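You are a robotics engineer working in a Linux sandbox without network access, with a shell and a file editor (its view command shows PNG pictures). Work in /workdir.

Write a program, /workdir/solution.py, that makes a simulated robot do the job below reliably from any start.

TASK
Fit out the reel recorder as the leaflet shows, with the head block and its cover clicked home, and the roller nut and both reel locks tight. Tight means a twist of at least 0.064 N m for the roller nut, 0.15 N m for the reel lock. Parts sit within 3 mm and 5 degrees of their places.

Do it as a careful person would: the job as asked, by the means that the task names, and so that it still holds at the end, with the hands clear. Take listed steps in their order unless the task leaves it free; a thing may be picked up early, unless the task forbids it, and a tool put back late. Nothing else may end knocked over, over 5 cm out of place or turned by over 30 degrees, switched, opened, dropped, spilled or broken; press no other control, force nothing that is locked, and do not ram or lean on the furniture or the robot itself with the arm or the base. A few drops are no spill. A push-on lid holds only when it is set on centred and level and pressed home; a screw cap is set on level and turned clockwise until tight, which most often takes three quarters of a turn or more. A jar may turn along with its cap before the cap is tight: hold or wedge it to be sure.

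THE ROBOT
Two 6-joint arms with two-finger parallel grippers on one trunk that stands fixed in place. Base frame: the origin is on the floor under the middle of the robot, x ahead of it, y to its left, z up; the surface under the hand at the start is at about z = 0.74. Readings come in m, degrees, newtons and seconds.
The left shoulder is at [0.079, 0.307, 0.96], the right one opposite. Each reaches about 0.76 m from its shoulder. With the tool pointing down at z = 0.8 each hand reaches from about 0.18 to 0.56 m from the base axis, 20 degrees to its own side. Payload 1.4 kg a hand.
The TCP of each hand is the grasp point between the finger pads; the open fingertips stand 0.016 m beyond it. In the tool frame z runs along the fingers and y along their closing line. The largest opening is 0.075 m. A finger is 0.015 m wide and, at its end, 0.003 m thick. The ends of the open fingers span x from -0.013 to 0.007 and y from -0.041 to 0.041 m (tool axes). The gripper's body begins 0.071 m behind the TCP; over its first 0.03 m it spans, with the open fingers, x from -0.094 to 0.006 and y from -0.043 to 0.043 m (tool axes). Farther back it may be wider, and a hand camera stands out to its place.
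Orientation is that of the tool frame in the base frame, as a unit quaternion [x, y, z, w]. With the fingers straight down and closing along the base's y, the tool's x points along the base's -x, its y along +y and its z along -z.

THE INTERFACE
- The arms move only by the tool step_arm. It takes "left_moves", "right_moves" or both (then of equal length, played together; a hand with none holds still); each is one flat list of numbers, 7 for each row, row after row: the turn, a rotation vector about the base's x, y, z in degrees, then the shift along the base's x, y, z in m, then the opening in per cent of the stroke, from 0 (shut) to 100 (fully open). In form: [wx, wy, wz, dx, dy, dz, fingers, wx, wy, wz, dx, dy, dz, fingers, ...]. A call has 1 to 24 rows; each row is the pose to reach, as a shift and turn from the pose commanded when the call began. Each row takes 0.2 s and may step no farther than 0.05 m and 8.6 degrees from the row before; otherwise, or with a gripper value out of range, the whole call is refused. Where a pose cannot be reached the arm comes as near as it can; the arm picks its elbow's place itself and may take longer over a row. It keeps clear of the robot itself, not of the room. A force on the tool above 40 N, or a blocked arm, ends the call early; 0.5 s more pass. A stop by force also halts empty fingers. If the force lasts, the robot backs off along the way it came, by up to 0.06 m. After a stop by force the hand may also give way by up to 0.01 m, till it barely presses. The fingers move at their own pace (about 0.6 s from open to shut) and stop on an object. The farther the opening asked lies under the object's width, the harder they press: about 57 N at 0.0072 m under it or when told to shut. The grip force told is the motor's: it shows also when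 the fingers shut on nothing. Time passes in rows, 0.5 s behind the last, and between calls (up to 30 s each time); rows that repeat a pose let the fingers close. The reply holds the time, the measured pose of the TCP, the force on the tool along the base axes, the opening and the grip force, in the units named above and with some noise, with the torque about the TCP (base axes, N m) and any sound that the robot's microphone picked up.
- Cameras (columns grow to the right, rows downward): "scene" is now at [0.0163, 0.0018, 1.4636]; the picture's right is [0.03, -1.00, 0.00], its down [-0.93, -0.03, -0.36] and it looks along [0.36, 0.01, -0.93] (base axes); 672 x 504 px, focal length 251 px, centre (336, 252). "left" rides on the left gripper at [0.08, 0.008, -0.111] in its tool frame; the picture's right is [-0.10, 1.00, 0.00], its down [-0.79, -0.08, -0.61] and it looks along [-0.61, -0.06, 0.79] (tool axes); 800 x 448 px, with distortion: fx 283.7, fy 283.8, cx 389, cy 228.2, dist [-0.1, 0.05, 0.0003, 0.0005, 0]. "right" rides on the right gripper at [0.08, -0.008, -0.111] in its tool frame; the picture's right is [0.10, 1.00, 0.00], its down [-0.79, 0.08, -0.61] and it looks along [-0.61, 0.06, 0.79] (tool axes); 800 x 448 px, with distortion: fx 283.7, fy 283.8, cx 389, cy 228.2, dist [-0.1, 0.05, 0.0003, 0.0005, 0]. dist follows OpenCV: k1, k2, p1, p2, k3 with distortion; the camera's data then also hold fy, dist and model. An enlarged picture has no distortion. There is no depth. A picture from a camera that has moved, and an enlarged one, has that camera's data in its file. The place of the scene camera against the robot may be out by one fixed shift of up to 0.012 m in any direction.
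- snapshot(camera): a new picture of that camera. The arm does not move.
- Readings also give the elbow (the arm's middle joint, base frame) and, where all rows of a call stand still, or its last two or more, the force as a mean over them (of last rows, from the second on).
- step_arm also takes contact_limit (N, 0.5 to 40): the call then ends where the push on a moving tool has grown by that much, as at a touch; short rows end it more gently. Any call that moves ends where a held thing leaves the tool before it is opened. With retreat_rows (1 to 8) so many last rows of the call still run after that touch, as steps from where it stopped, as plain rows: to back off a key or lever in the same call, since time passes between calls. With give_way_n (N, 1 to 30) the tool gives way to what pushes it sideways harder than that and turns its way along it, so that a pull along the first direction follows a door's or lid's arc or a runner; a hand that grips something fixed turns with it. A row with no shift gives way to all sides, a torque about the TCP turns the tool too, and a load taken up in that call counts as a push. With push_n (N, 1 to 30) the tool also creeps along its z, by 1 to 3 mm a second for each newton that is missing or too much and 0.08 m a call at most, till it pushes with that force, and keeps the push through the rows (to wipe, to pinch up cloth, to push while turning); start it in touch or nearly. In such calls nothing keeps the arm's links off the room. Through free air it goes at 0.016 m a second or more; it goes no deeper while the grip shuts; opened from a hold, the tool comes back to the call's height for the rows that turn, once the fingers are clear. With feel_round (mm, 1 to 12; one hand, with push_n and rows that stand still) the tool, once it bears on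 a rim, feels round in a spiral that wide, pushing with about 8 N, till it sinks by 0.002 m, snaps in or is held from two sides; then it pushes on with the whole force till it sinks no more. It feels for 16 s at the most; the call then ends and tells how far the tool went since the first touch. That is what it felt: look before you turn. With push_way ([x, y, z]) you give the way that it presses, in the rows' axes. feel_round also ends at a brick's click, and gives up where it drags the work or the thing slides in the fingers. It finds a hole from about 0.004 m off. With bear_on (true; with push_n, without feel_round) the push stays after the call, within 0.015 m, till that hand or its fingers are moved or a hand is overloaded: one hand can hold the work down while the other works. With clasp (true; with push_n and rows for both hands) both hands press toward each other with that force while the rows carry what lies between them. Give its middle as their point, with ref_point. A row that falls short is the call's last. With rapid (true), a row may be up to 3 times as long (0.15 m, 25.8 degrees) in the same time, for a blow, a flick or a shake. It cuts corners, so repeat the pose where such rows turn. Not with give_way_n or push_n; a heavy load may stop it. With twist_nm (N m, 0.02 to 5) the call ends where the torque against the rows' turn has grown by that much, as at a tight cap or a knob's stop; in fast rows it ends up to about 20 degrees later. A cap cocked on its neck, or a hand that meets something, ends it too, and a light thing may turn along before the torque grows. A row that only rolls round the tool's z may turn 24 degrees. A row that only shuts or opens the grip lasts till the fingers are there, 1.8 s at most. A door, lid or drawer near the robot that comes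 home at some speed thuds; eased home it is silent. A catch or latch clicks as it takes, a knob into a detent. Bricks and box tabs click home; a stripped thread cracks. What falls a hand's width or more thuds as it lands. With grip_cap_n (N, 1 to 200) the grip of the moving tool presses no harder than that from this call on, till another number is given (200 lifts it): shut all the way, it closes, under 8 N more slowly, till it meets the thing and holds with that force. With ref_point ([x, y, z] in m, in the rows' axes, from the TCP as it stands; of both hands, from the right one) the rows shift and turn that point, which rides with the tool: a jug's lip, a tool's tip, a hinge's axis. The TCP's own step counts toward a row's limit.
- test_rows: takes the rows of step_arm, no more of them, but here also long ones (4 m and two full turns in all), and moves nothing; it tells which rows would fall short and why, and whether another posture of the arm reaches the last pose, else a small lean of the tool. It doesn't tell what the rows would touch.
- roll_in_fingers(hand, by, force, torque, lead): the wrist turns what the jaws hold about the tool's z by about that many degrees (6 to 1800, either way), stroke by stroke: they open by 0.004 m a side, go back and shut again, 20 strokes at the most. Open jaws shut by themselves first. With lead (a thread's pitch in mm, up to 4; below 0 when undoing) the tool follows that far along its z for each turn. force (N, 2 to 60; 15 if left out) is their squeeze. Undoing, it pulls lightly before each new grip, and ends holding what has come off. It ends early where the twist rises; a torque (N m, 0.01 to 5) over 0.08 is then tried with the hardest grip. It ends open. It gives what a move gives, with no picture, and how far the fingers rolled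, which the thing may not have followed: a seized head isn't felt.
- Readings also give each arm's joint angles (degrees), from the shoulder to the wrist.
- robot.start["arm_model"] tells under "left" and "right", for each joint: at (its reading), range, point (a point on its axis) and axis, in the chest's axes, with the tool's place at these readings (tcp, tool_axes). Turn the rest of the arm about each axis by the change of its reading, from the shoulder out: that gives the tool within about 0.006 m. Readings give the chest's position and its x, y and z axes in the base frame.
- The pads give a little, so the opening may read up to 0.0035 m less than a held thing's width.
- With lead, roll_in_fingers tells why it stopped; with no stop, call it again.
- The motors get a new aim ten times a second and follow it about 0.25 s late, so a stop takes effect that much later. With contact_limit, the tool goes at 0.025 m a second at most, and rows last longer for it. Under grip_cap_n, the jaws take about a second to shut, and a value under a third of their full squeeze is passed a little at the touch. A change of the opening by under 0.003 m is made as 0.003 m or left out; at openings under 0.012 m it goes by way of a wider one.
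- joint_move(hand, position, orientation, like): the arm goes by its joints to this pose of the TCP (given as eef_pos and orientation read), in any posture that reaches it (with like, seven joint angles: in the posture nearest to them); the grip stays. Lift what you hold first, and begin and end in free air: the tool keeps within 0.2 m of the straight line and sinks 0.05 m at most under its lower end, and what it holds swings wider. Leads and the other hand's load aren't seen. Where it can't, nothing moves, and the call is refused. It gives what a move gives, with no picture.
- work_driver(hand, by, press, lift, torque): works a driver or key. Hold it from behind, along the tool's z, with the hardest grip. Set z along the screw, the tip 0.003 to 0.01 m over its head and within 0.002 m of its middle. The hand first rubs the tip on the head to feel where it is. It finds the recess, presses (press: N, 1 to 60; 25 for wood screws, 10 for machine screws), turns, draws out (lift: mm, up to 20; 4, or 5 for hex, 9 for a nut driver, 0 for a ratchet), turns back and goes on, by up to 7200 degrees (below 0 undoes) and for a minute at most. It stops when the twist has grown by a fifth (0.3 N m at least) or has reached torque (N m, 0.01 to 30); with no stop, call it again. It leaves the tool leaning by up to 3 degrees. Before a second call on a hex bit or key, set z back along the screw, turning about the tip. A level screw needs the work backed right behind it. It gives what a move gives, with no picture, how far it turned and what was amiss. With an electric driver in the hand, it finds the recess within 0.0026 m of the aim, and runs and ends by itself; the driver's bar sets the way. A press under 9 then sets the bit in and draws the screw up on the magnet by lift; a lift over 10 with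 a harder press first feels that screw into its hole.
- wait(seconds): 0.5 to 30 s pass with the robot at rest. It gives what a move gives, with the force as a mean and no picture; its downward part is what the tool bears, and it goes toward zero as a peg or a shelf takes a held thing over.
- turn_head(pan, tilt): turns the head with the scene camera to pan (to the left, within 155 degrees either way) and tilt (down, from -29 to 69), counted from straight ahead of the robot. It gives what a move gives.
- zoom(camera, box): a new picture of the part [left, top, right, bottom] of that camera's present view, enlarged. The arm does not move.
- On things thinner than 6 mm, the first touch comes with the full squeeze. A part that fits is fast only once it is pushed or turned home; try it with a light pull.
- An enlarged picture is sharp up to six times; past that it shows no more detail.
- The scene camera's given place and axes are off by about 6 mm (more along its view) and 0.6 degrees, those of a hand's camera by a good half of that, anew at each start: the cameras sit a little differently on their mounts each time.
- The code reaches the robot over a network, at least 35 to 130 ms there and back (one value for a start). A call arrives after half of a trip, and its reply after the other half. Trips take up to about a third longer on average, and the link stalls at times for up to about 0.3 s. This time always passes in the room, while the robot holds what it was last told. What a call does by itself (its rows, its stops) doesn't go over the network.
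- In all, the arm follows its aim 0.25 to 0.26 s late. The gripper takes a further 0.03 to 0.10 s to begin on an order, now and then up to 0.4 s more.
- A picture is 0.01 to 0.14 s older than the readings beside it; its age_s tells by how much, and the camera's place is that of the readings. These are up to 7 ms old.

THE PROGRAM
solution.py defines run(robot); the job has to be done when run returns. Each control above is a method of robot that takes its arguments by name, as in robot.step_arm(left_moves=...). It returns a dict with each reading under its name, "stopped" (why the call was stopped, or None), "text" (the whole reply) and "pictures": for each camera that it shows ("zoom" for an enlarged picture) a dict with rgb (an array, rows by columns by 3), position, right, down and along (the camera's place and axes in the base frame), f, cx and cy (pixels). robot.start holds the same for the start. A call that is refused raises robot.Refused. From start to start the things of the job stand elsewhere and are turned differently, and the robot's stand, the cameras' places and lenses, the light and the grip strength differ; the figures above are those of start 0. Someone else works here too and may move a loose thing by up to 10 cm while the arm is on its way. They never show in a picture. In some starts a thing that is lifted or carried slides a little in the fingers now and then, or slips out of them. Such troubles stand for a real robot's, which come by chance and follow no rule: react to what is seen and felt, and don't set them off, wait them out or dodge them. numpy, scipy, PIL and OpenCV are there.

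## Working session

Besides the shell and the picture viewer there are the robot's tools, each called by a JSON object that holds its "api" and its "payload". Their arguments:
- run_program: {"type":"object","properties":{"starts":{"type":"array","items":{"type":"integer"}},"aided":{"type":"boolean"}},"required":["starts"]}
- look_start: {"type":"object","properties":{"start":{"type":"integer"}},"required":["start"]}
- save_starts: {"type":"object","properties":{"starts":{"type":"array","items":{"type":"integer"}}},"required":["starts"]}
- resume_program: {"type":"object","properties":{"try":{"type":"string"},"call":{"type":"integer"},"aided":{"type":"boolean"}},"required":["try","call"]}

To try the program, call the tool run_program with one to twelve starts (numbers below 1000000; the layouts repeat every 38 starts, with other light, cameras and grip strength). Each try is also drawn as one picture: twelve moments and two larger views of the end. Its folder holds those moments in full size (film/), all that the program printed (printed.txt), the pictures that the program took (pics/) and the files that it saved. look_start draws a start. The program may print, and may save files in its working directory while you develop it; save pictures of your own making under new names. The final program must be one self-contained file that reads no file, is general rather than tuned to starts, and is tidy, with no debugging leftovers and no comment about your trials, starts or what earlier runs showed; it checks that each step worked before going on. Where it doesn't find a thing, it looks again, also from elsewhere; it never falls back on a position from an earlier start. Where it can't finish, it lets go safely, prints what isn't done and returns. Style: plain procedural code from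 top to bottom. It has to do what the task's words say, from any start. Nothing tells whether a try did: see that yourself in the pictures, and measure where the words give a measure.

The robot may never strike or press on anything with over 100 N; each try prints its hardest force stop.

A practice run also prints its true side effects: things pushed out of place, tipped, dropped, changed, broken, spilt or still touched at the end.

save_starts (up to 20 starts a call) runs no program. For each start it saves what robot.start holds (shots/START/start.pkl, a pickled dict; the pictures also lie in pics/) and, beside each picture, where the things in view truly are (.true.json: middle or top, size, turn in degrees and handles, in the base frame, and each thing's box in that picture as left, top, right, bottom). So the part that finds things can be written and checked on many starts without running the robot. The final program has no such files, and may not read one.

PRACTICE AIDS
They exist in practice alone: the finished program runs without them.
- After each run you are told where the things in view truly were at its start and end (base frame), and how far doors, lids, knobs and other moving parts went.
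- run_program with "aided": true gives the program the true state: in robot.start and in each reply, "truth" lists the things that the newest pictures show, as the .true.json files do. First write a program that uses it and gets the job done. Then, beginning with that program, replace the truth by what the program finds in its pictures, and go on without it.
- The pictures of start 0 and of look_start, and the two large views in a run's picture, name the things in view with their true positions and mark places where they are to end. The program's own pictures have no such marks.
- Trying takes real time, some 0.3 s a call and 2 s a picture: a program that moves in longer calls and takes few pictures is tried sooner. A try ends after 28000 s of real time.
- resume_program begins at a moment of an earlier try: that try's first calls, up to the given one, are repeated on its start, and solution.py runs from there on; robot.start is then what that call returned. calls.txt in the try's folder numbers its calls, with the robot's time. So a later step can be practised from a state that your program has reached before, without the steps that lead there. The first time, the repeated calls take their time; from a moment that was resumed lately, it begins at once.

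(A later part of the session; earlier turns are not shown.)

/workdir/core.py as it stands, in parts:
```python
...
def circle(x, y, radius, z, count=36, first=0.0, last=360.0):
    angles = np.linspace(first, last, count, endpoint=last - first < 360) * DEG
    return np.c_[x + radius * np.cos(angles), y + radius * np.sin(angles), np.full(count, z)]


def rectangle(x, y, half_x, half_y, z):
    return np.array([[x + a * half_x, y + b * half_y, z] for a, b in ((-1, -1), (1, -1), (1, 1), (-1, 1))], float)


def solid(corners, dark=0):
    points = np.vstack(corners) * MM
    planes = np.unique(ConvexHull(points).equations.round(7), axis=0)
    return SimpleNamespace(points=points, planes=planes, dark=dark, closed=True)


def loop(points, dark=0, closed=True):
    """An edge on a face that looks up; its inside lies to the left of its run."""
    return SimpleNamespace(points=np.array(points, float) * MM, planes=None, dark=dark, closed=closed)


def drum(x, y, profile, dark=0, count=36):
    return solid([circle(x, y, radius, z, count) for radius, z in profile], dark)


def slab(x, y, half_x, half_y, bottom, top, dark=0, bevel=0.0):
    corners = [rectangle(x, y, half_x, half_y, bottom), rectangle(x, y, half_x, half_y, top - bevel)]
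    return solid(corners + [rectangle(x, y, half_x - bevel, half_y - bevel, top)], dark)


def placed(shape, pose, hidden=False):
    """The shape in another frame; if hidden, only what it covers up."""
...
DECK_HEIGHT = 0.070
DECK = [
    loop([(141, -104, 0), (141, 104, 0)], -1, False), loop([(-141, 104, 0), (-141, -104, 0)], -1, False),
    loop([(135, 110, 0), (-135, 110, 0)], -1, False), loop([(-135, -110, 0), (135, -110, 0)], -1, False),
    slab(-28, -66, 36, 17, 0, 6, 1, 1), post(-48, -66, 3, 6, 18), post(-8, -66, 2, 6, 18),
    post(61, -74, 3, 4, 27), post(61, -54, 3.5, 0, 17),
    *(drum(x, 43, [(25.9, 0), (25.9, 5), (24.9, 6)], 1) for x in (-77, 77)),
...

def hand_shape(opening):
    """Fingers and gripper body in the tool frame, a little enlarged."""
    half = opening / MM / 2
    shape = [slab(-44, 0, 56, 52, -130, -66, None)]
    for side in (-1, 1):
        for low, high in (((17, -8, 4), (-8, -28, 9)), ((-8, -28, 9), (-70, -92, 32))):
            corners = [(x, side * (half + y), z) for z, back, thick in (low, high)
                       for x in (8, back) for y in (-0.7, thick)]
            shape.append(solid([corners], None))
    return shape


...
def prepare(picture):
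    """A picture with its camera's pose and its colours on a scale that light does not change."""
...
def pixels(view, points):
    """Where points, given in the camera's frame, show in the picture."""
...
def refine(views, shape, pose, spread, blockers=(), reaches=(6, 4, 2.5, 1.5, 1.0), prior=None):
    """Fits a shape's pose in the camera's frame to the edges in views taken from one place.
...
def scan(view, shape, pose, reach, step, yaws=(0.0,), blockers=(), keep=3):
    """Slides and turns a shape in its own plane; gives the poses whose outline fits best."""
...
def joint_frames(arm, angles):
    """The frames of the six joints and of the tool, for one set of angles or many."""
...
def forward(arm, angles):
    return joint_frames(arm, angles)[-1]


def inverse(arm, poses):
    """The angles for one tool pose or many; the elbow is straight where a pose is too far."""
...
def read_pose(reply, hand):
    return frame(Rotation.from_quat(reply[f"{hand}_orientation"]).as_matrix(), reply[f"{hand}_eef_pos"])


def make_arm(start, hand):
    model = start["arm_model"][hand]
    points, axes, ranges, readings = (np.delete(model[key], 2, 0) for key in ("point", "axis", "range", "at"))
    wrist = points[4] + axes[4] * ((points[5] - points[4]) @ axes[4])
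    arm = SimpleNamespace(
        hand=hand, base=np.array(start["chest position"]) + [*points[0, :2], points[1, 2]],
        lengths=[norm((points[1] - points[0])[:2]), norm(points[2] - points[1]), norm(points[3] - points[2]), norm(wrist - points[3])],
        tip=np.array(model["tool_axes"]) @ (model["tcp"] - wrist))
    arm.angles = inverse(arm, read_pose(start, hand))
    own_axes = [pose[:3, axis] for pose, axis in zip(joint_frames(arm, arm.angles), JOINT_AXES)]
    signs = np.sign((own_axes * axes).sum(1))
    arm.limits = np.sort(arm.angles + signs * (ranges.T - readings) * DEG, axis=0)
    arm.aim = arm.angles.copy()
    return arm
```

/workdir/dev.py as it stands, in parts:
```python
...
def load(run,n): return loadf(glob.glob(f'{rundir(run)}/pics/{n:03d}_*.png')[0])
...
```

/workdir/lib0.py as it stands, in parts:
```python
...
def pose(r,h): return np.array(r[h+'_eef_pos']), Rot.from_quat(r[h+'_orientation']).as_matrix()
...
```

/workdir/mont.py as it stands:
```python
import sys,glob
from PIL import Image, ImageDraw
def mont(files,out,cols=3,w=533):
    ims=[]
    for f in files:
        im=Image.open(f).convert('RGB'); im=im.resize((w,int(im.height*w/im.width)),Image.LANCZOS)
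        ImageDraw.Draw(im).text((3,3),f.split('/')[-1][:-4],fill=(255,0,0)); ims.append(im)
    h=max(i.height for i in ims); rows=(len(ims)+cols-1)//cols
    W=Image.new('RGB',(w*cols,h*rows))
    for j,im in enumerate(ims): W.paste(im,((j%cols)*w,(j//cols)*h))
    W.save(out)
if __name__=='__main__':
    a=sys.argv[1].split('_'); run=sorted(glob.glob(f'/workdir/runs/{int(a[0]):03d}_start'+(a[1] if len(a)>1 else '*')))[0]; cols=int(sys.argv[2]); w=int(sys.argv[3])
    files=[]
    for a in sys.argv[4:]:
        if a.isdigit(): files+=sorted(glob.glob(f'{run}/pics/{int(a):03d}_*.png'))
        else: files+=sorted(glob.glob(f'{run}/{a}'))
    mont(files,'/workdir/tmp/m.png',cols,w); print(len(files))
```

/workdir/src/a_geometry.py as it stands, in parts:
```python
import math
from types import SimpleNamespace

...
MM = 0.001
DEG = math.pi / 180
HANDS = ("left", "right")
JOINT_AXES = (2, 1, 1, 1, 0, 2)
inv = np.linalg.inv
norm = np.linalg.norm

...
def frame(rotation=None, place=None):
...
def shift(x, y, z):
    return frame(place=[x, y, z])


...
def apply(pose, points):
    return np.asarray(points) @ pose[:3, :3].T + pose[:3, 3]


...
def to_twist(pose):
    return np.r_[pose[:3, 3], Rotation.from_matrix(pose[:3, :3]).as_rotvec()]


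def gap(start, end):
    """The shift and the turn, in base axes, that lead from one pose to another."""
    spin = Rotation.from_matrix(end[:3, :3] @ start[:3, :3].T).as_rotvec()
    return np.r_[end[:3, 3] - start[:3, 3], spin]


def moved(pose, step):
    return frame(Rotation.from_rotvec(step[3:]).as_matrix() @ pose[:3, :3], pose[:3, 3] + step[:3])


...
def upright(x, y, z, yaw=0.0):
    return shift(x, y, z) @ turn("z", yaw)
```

```bash
cd /workdir && python3 - <<'E'
s=open('src/b_shapes.py').read()
i=s.index('def hand_shape')
s=s[:i]+'''def reel_shape():
    shape = [loop(circle(0, 0, 63.5, 12, 72)), loop(circle(0, 0, 4.2, 12, 20)), drum(0, 0, [(22.5, 0), (22.5, 12)], None, 20)]
    for middle in (0, 180):
        window = np.vstack([circle(0, 0, 57.5, 12, 20, middle - 53, middle + 53), circle(0, 0, 22.5, 12, 12, middle - 48, middle + 48)[::-1]])
        blade = np.vstack([circle(0, 0, 63, 12, 6, middle + 53, middle + 127), circle(0, 0, 22, 12, 2, middle + 48, middle + 132)])
        shape += [loop(window), solid([blade, blade - [0, 0, 12]], None)]
    return shape


def kind(shape, half_x, half_y, height, period, grips):
    """Period: the turn after which the part looks the same.  Grips: (heading of the closing line, width)."""
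    return SimpleNamespace(shape=shape, half=np.array([half_x, half_y]) * MM, height=height * MM, period=period * DEG,
                           grips=[(angle * DEG, width * MM) for angle, width in grips])


KINDS = {
    "guide roller": kind([drum(0, 0, [(11, 0), (11, 3.3)]), drum(0, 0, [(9.6, 2), (9.6, 13)], None, 16), drum(0, 0, [(11, 11.9), (11, 16)]),
                          loop(circle(0, 0, 3.2, 16, 20))], 11, 11, 16, 0, [(0, 22)]),
    "pinch roller": kind([drum(0, 0, [(14, 0), (14, 12)], 1), loop(circle(0, 0, 6.6, 12, 24), -1), loop(circle(0, 0, 3.25, 12, 20))],
                         14, 14, 12, 0, [(0, 28)]),
    "roller nut": kind([drum(0, 0, [(10.2, 0), (10.2, 13.5)]), loop(circle(0, 0, 10, 14)), loop(circle(0, 0, 3.2, 14, 20))],
                       10, 10, 14, 0, [(0, 20)]),
    "reel lock": kind([drum(0, 0, [(14.3, 0), (14.3, 17.5)]), loop(circle(0, 0, 14, 18), -1), loop(circle(0, 0, 4.15, 18, 20), 1)],
                      14.4, 14.4, 18, 0, [(0, 28.5)]),
    "head block": kind([slab(0, 1.6, 30, 10.4, 0, 18.5), loop(rectangle(0, 1.6, 30, 10.4, 18.5)),
                        loop(circle(-20, 0, 3.33, 18.5, 20), 1), loop(circle(20, 0, 2.35, 18.5, 16), 1),
                        slab(0, -11, 23, 3, 3, 16, None)], 30, 14, 18.5, 360, [(90, 26), (0, 60)]),
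    "head cover": kind([slab(0, 0, 39.5, 20.5, 0, 32, 1), loop(rectangle(0, 0, 34, 6.25, 32), -1)], 39.5, 20.5, 32, 180, [(90, 41)]),
    "red reel": kind(reel_shape(), 63.5, 63.5, 12, 180, [(0, 47)]),
    "blue reel": kind(reel_shape(), 63.5, 63.5, 12, 180, [(0, 45)]),
}

# A finger's cross-sections from its tip: z, front x, back x, thickness.
FINGER = ((16, 6, -4.6, 1.9), (14.5, 7, -7.5, 2.4), (-9.8, 7, -25, 6.6), (-30, 7, -38.4, 14.6), (-70, 7, -90, 30))


def finger_piece(side, opening, levels, spare, dark):
    corners = [(x, side * (opening / MM / 2 + y), z + spare) for z, front, back, thick in levels
               for x in (front + spare, back - spare) for y in (-spare, thick + spare)]
    return solid([corners], dark)


def finger_shape(opening):
    return [finger_piece(side, opening, *piece) for side in (-1, 1) for piece in ((FINGER[:3], 0, 1), (FINGER[2:], 1, None))]


def hand_shape(opening):
    """What fingers and gripper body hide, in the tool frame."""
    fingers = [finger_piece(side, opening, levels, 0.8, None) for side in (-1, 1) for levels in (FINGER[:3], FINGER[2:])]
    return fingers + [slab(-44, 0, 56, 52, -130, -66, None)]
'''
open('src/b_shapes.py','w').write(s)
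s=open('src/d_arm.py').read()
s=s.replace('''    arm.aim = arm.angles.copy()
    return arm
''','''    arm.aim, arm.fingers, arm.opening, arm.held = arm.angles.copy(), 100.0, start[f"{hand}_opening"], None
    arm.offsets, arm.sag = np.zeros(6), np.zeros(3)
    arm.given_mount = inv(read_pose(start, hand)) @ prepare(start["pictures"][hand]).pose
    arm.mount, arm.mount_share = arm.given_mount, 0.0
    return arm


def tool_pose(arm, angles=None):
    """Where the tool truly is, by the present calibration."""
    return shift(*arm.sag) @ forward(arm, (arm.angles if angles is None else angles) + arm.offsets)


def angles_for(arm, poses):
    return inverse(arm, shift(*-arm.sag) @ poses) - arm.offsets


def jacobian(arm, angles, point):
    """How a point that rides with the tool shifts, and how the tool turns, with each joint."""
    frames = joint_frames(arm, angles + arm.offsets)
    axes = np.array([pose[:3, axis] for pose, axis in zip(frames, JOINT_AXES)])
    levers = point - arm.sag - np.array([pose[:3, 3] for pose in frames[:6]])
    return np.vstack([np.cross(axes, levers).T, axes.T])
''')
open('src/d_arm.py','w').write(s)
E
cat > src/e_motion.py <<'E'


# ---------------------------------------------------------------- moving
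# Each joint trails its aim by its friction, so every aim is set that much ahead.

def friction(angles):
    return np.array([0.3, 1.0 + 0.6 * abs(math.sin(angles[1])), 0.85, 0.6, 0.65, 0.6]) * DEG


def take_readings(job, reply):
    job.reply = reply
    for arm in job.arms:
        arm.angles = inverse(arm, read_pose(reply, arm.hand))
        arm.opening = reply[f"{arm.hand}_opening"]
    return reply


def rest(job, seconds=0.5):
    return take_readings(job, job.robot.wait(seconds=seconds))


def row_lengths(arm, path, stride, sweep):
    poses = forward(arm, path)
    steps = np.array([gap(before, after) for before, after in zip(poses, poses[1:])])
    return np.maximum(norm(steps[:, :3], axis=1) / stride, norm(steps[:, 3:], axis=1) / sweep)


def send(job, arm, aims, **options):
    """Plays joint aims as rows, and tells whether they ran to their end."""
    aims = np.vstack([arm.aim, aims])
    pieces = np.maximum(1, np.ceil(row_lengths(arm, aims, 0.045, 8 * DEG))).astype(int)
    aims = np.vstack([np.linspace(aims[k], aims[k + 1], count + 1)[1:] for k, count in enumerate(pieces)])
    for first in range(0, len(aims), 21):
        origin, batch = forward(arm, arm.aim), aims[first:first + 21]
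        steps = [gap(origin, pose) for pose in forward(arm, batch)]
        rows = [float(value) for step in steps for value in (*step[3:] / DEG, *step[:3], arm.fingers)]
        reply = take_readings(job, job.robot.step_arm(**{f"{arm.hand}_moves": rows}, **options))
        arm.aim = batch[-1]
        trace(job, arm, "send", len(batch), options)  # DEV
        if reply["stopped"]:
            arm.aim = arm.angles.copy()
            return False
    return True


def follow(job, arm, path, stride=0.035, hold=1, **options):
    """Leads the arm through a list of joint angles and eases it in at the end."""
    path = np.vstack([arm.angles, path])
    path = np.vstack([path[:1]] + [np.linspace(before, after, 5)[1:] for before, after in zip(path, path[1:])])
    marks = np.r_[0, np.cumsum(row_lengths(arm, path, stride, min(7 * DEG, stride * 4)) + 1e-9)]
    count = math.ceil(marks[-1])
    stops = marks[-1] / count * np.r_[0, 0.4, np.arange(1, count), count - 0.3, count]
    goals = np.array([np.interp(stops, marks, column) for column in path.T]).T
    lead, anchor, sense, aims = arm.aim - arm.angles, goals[0], np.zeros(6), []
    for goal in goals[1:]:
        moving = np.abs(goal - anchor) > 0.04 * DEG
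        sense = np.where(moving, np.sign(goal - anchor), sense)
        lead = np.where(moving, sense * np.maximum(friction(goal), sense * lead * (count == 1)), lead)
        anchor = np.where(moving, goal, anchor)
        aims.append(goal + lead)
    done = send(job, arm, aims + aims[-1:] * hold, **options)
    slid = (np.ptp(np.vstack([goals[0], arm.angles]), axis=0) > 0.15 * DEG) & (sense != 0)
    if done and not options:
        arm.aim = np.where(slid, arm.angles + sense * friction(arm.angles), arm.aim)
    return done


def straight(job, arm, goal, stride=0.02, **options):
    """Moves the tool along a straight line."""
    here = tool_pose(arm)
    step = gap(here, goal)
    count = math.ceil(norm(step[:3]) / 0.01 + norm(step[3:]) / 0.1) + 1
    poses = np.array([moved(here, step * part) for part in np.linspace(0, 1, count + 1)[1:]])
    return follow(job, arm, angles_for(arm, poses), stride, **options)


def settle(job, arm, goal, point=(0, 0, 0), across=0.6 * MM, along=2 * MM, tilt=1.2 * DEG, tries=6):
    """Nudges the joints until a point that rides with the tool stands where the goal puts it."""
    allowed = np.array([across, across, along, tilt, tilt, tilt])
    for attempt in range(tries + 1):
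        here, there = tool_pose(arm) @ shift(*point), goal @ shift(*point)
        miss = gap(here, there) / allowed
        note("  settle", attempt, np.round(miss * allowed * [1e3, 1e3, 1e3, 57, 57, 57], 1))  # DEV
        if max(norm(miss[:2]), abs(miss[2]), norm(miss[3:])) < 1 or attempt == tries:
            return norm(miss[:2]) * across
        slopes = jacobian(arm, arm.angles, here[:3, 3]) / allowed[:, None]
        best = None
        for joints in itertools.product((False, True), repeat=6):
            used = slopes * joints
            change = np.linalg.solve(used.T @ used + np.eye(6), used.T @ miss)
            cost = ((used @ change - miss) ** 2).sum() + ((used * JOINT_SCATTER) ** 2).sum()
            if any(joints) and (best is None or cost < best[0]):
                best = cost, change
        follow(job, arm, [arm.angles + best[1]], 0.01, hold=2)


def grip(job, arm, opening, **options):
    """Sets the fingers and waits for them."""
    arm.fingers = float(np.clip(100 * opening / STROKE, 0, 100))
    send(job, arm, [arm.aim] * 3, **options)
E
cat > src/f_looking.py <<'E'


# ---------------------------------------------------------------- looking with the hands' cameras

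def look(job, arm):
    """A picture from a hand's camera, placed by the present calibration."""
    view = prepare(job.robot.snapshot(camera=arm.hand)["pictures"][arm.hand])
    arm.angles = inverse(arm, view.pose @ inv(arm.given_mount))
    view.pose = tool_pose(arm) @ arm.mount
    view.hand = placed(hand_shape(arm.opening), inv(arm.mount))
    return view


def enlarge(job, camera, view, points, most=5.0):
    """An enlarged picture of what lies round these points (base frame)."""
    spots = pixels(view, apply(inv(view.pose), points))
    scale = np.clip(1 / (np.ptp(spots, axis=0) / view.size).max(), 1, most)
    half = view.size / scale / 2
    middle = np.clip((spots.min(0) + spots.max(0)) / 2, half, view.size - half)
    box = [int(value) for value in (*middle - half, *middle + half)]
    close = prepare(job.robot.zoom(camera=camera, box=box)["pictures"]["zoom"])
    close.pose = view.pose
    return close


def box_corners(kind, spare=0.0):
    half = (kind.half + spare) / MM
    return np.vstack([rectangle(0, 0, *half, z) for z in (-spare / MM, (kind.height + spare) / MM)]) * MM


def fit_mount(arm, view):
    """Finds from the open fingers in a picture where the camera truly sits on the hand."""
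    shape, prior = finger_shape(arm.opening), inv(arm.given_mount)
    for seed in ((0, 0, 0), (0, 3, 0), (0, -3, 0), (3, 0, 3), (-3, 0, -3), (3, 0, -3), (-3, 0, 3)):
        fit = refine([view], shape, prior @ shift(*np.array(seed) * MM), [0.004] * 3 + [0.003] * 3, (), (12, 8, 6, 4, 2.5, 1.5, 1), prior)
        if fit.share > arm.mount_share:
            arm.mount, arm.mount_share = inv(fit.pose), fit.share
        if arm.mount_share > 0.9:
            break


def deck_shape(job):
    """The deck with all that has been fitted to it."""
    shape = list(DECK)
    for part in job.parts:
        if part.seated:
            shape += placed(part.kind.shape, part.seat, True)
    return shape


def sight_deck(job, arm, view, reach=0.0, blockers=()):
    """Fits the deck in a hand's picture; gives its pose in the camera's frame, or None."""
    shape, guess, blockers = deck_shape(job), inv(view.pose) @ job.recorder, view.hand + list(blockers)
    seeds = [guess]
    if reach:
        seeds += scan(view, shape, guess, reach, 0.003, np.arange(-6, 7, 3) * DEG, blockers)
    fits = [refine([view], shape, seed, [0.02] * 3 + [0.06] * 3, blockers, (10, 8, 6, 4, 2.5, 1.5, 1)) for seed in seeds]
    fit = max(fits, key=lambda fit: fit.share)
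    note("  deck", arm.hand, round(fit.share, 2), fit.count, tw(inv(guess) @ fit.pose), fit.doubt * [1e3, 1e3, 1e3, 57, 57, 57])  # DEV
    if fit.share < 0.55 or fit.count < 60:
        return None
    job.sightings.append((arm, arm.angles.copy(), fit))
    return fit.pose


def calibrate(job):
    """Fits both arms' joint offsets and sag, and the recorder's place, to all sightings of the deck."""
    spread = np.r_[[0.01, 0.01, 2 * DEG], 2 * ([1.5 * DEG] * 6 + [0.001, 0.001, 0.006])]

    def use(values):
        x, y, yaw = job.surveyed + values[:3] * spread[:3]
        job.recorder = upright(x, y, job.table + DECK_HEIGHT, yaw)
        for arm, own in zip(job.arms, (values * spread)[3:].reshape(2, 9)):
            arm.offsets, arm.sag = own[:6], own[6:]

    def misses(values):
        use(values)
        found = [to_twist(inv(tool_pose(arm, angles)) @ job.recorder @ inv(arm.mount @ fit.pose))
                 / np.hypot([0.001] * 3 + [0.3 * DEG] * 3, fit.doubt[[0, 0, 2, 3, 3, 5]]) for arm, angles, fit in job.sightings]
        return np.concatenate(found + [values])

    job.calibration = least_squares(misses, job.calibration, loss="soft_l1", f_scale=2.0, max_nfev=8).x
    use(job.calibration)


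def fit_part(view, kind, guess, spread, blockers, reach, yaws=(0.0,)):
    """The best fit of a part near a guess, both in the camera's frame."""
    seeds = [guess] + scan(view, kind.shape, guess, reach, max(0.0007, reach / 12), yaws, blockers)
    spread = [*spread[:5], spread[5] if kind.period else 1e-4]
    fits = [refine([view], kind.shape, seed, spread, blockers, (4, 3, 2, 1.5, 1, 0.6, 0.4)) for seed in seeds]
    return max(fits, key=lambda fit: fit.share)
E
cat > src/a0_dev.py <<'E'
E
rm src/a0_dev.py
python3 - <<'E'
s=open('/workdir/src/a_geometry.py').read()
s=s.replace('import math\n','import itertools\nimport math\n')
s=s.replace('JOINT_AXES = (2, 1, 1, 1, 0, 2)','JOINT_AXES = (2, 1, 1, 1, 0, 2)\nJOINT_SCATTER = np.array([0.12, 0.25, 0.25, 0.17, 0.15, 0.17]) * DEG\nSTROKE = 0.075')
open('/workdir/src/a_geometry.py','w').write(s)
E
cat > devlib.txt <<'E'

import time, pickle, os
np.set_printoptions(precision=2,suppress=True,linewidth=200)
_LOG=[None]
def tw(M):
    t=to_twist(M); return np.r_[t[:3]*1000,t[3:]/DEG]
def note(*a):
    if os.environ.get('NOTE_STDOUT'): print(*a); return
    if _LOG[0] is None: _LOG[0]=open('log.txt','w',buffering=1)
    print(*a,file=_LOG[0])
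def trace(job,arm,tag,n=0,options=None):
    r=job.reply; h=arm.hand; p=tool_pose(arm)
    extra=''
    if r['stopped'] or options or 'sound' in r['text'] or tag!='send': extra=' '.join(l for l in r['text'].split('\n') if not l.startswith(('left_','right_','chest','head pan','clock')))[:420]
    note(f"[{getattr(job.robot,'n',0)} t{r['clock']:.0f} {h[0]} {tag}{n}] p {p[:3,3]*1000} lag {(arm.aim-arm.angles)/DEG} F {r[h+'_ft_force']} op {arm.opening*1000:.1f}",options or '',extra)
class Counter:
    def __init__(s,robot): s.r=robot; s.n=0; s.pics=0; s.start=robot.start; s.Refused=robot.Refused; s.truth=robot.start.get('truth')
    def __getattr__(s,name):
        f=getattr(s.r,name)
        def g(**k):
            s.n+=1; r=f(**k)
            if r.get('pictures'): s.pics+=1; note(f'  pic {s.pics} (call {s.n})',name,k)
            if r.get('truth'): s.truth=r['truth']
            return r
        return g
E
cat > build.py <<'E'
import glob,sys,re
src=''.join(open(f).read() for f in sorted(glob.glob('/workdir/src/*.py')))
dev=src+open('/workdir/devlib.txt').read()
open('/workdir/core.py','w').write(dev)
mode=sys.argv[1] if len(sys.argv)>1 else ''
if mode=='dev': open('/workdir/solution.py','w').write(dev)
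if mode=='final': open('/workdir/solution.py','w').write(''.join(l for l in src.splitlines(True) if not l.rstrip().endswith('# DEV')))
E
python3 build.py && cat > tmp/t1.py <<'E'
import sys,os; sys.path.insert(0,'/workdir'); os.environ['NOTE_STDOUT']='1'
from dev import *
for i in range(20):
    s=pickle.load(open(f'shots/{i}/start.pkl','rb')); o=[]
    for h in HANDS:
        a=make_arm(s,h); t=time.time(); fit_mount(a,prepare(s['pictures'][h])); o+=[round(a.mount_share,2),tw(a.mount@inv(a.given_mount)),round(time.time()-t,2)]
    print(i,*o)
E
python3 tmp/t1.py; ls runs/004_start0/pics | head -8; cat runs/004_start0/calls.txt | head -12
```

```text
0 0.95 [ 2.83 -0.11  1.31 -0.02  0.    0.01] 0.02 0.87 [ 1.15 -1.2   3.57  0.01  0.   -0.01] 0.12
1 0.95 [ 1.46  3.56 -0.95 -0.05  0.    0.04] 0.02 0.92 [ 1.58  1.59  1.15  0.03 -0.   -0.02] 0.02
2 0.81 [ 1.33 -3.4   0.5  -0.02  0.    0.02] 0.12 1.0 [ 1.01  1.71 -1.3   0.03  0.   -0.03] 0.02
3 1.0 [ 0.39 -2.61  5.4  -0.03  0.01  0.02] 0.02 0.82 [-3.31  1.96  5.51 -0.01  0.    0.01] 0.12
4 0.84 [ 0.31  1.4   1.18  0.01  0.   -0.02] 0.11 0.64 [ 1.04 -3.5   2.02  0.03 -0.   -0.02] 0.12
5 0.98 [-0.19 -0.39 -3.76  0.03 -0.   -0.03] 0.02 0.89 [ 0.05  2.64 -0.88 -0.01 -0.    0.  ] 0.12
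6 0.98 [-1.03  0.17  4.03  0.02  0.   -0.02] 0.02 0.89 [-6.05  1.15  6.38  0.01  0.   -0.  ] 0.12
7 0.97 [ 2.06  3.73  0.67 -0.01  0.   -0.01] 0.02 0.38 [ 0.65  0.04 -1.    0.    0.   -0.01] 0.12
8 0.98 [ 3.7   6.89 -3.3  -0.    0.   -0.01] 0.05 0.98 [ 0.27  2.67  1.31  0.02 -0.   -0.02] 0.02
9 0.79 [ 3.62 -0.57 -1.96  0.    0.    0.  ] 0.11 0.95 [ 3.11 -0.53  2.38 -0.01  0.    0.01] 0.02
10 1.0 [ 3.32  0.68  5.24  0.02  0.   -0.02] 0.02 0.66 [ 0.64  1.85 -3.93 -0.   -0.    0.  ] 0.12
11 0.85 [ 4.47 -4.18  0.07 -0.    0.   -0.  ] 0.12 0.89 [-2.41  3.92 -4.21 -0.01  0.    0.  ] 0.12
12 0.84 [ 1.76 -1.48  1.34 -0.01  0.    0.01] 0.12 0.88 [-3.32 -1.03  0.31  0.    0.    0.  ] 0.12
13 1.0 [ 6.34  3.27 -3.27  0.01  0.   -0.02] 0.02 1.0 [-2.97  5.33  2.5   0.01  0.   -0.02] 0.02
14 1.0 [ 2.31 -1.35 -2.19 -0.03  0.    0.02] 0.02 0.92 [ 1.24  2.34  1.21 -0.03  0.    0.03] 0.02
15 0.95 [-0.07  2.28  2.94 -0.03  0.    0.02] 0.02 1.0 [ 5.86  0.15 -6.44 -0.03  0.    0.03] 0.02
16 0.95 [-1.43  4.12  7.69 -0.02  0.    0.  ] 0.02 0.68 [-1.38  1.49 -1.26  0.01  0.   -0.  ] 0.11
17 0.89 [-0.68  1.06 -0.39 -0.02  0.    0.03] 0.11 0.76 [-3.1  -0.77 -1.25  0.01  0.   -0.  ] 0.11
18 0.97 [ 1.19 -0.32 -6.61  0.01 -0.   -0.01] 0.02 0.87 [ 3.39 -2.12 -3.63 -0.01  0.    0.02] 0.12
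19 0.81 [ 0.91 -2.39 -0.74  0.02  0.   -0.02] 0.12 0.95 [ 1.28  0.25 -0.26 -0.02 -0.    0.02] 0.02
000_left.json
000_left.png
000_right.json
000_right.png
000_scene.json
000_scene.png
002_left.json
002_left.png
1 2.4 s step_arm
2 2.4 s snapshot
3 2.5 s zoom
4 4.5 s step_arm
5 4.5 s snapshot
6 4.6 s zoom
7 4.7 s zoom
8 6.7 s step_arm
9 6.7 s snapshot
10 6.8 s zoom
11 8.8 s step_arm
12 8.8 s snapshot
```

```bash
cd /workdir
python3 - <<'E'
import json,glob,pickle
s=pickle.load(open('/workdir/runs/006_start3/start.pkl','rb'))
for f in glob.glob('/workdir/shots/*/pics/*.true.json'):
    for t in json.load(open(f))['things']:
        if 'leaflet' in t['name']: print(f,t)
import collections
print(collections.Counter(t['name'] for f in glob.glob('/workdir/shots/*/pics/*.true.json') for t in json.load(open(f))['things']))
E
python3 mont.py 6_0 3 533 '*' >/dev/null 2>&1; ls runs/006_start0/pics | head -20; ls runs/007_start3/film; python3 mont.py 6_0 3 533 4 5 6 9 12 15
```

```text
/workdir/shots/10/pics/000_scene.true.json {'name': 'recorder leaflet', 'centre': [0.698, 0.009, 0.873], 'size': [0.42, 0.193, 0.265], 'yaw': -89.0, 'tilt': 0, 'foot_top_z': [0.74, 1.005], 'box': [300, 64, 478, 198]}
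/workdir/shots/10/pics/000_right.true.json {'name': 'recorder leaflet', 'centre': [0.698, 0.009, 0.873], 'size': [0.42, 0.193, 0.265], 'yaw': -89.0, 'tilt': 0, 'foot_top_z': [0.74, 1.005], 'box': [334, 260, 588, 447]}
/workdir/shots/10/pics/000_left.true.json {'name': 'recorder leaflet', 'centre': [0.698, 0.009, 0.873], 'size': [0.42, 0.193, 0.265], 'yaw': -89.0, 'tilt': 0, 'foot_top_z': [0.74, 1.005], 'box': [23, 295, 280, 488]}
Counter({'guide roller': 120, 'reel lock': 120, 'reel recorder': 60, 'rubber pinch roller': 60, 'red tape reel': 60, 'empty blue reel': 60, 'head block': 60, 'head cover': 60, 'roller nut': 57, 'recorder leaflet': 3})
000_left.json
000_left.png
000_right.json
000_right.png
000_scene.json
000_scene.png
004_left.json
004_left.png
005_zoom.json
005_zoom.png
006_zoom.json
006_zoom.png
010_left.json
010_left.png
011_zoom.json
011_zoom.png
014_left.json
014_left.png
015_zoom.json
015_zoom.png
00_0s.png
01_11s.png
02_22s.png
03_40s.png
04_52s.png
05_64s.png
06_75s.png
07_85s.png
08_97s.png
09_115s.png
10_128s.png
11_142s.png
4
```

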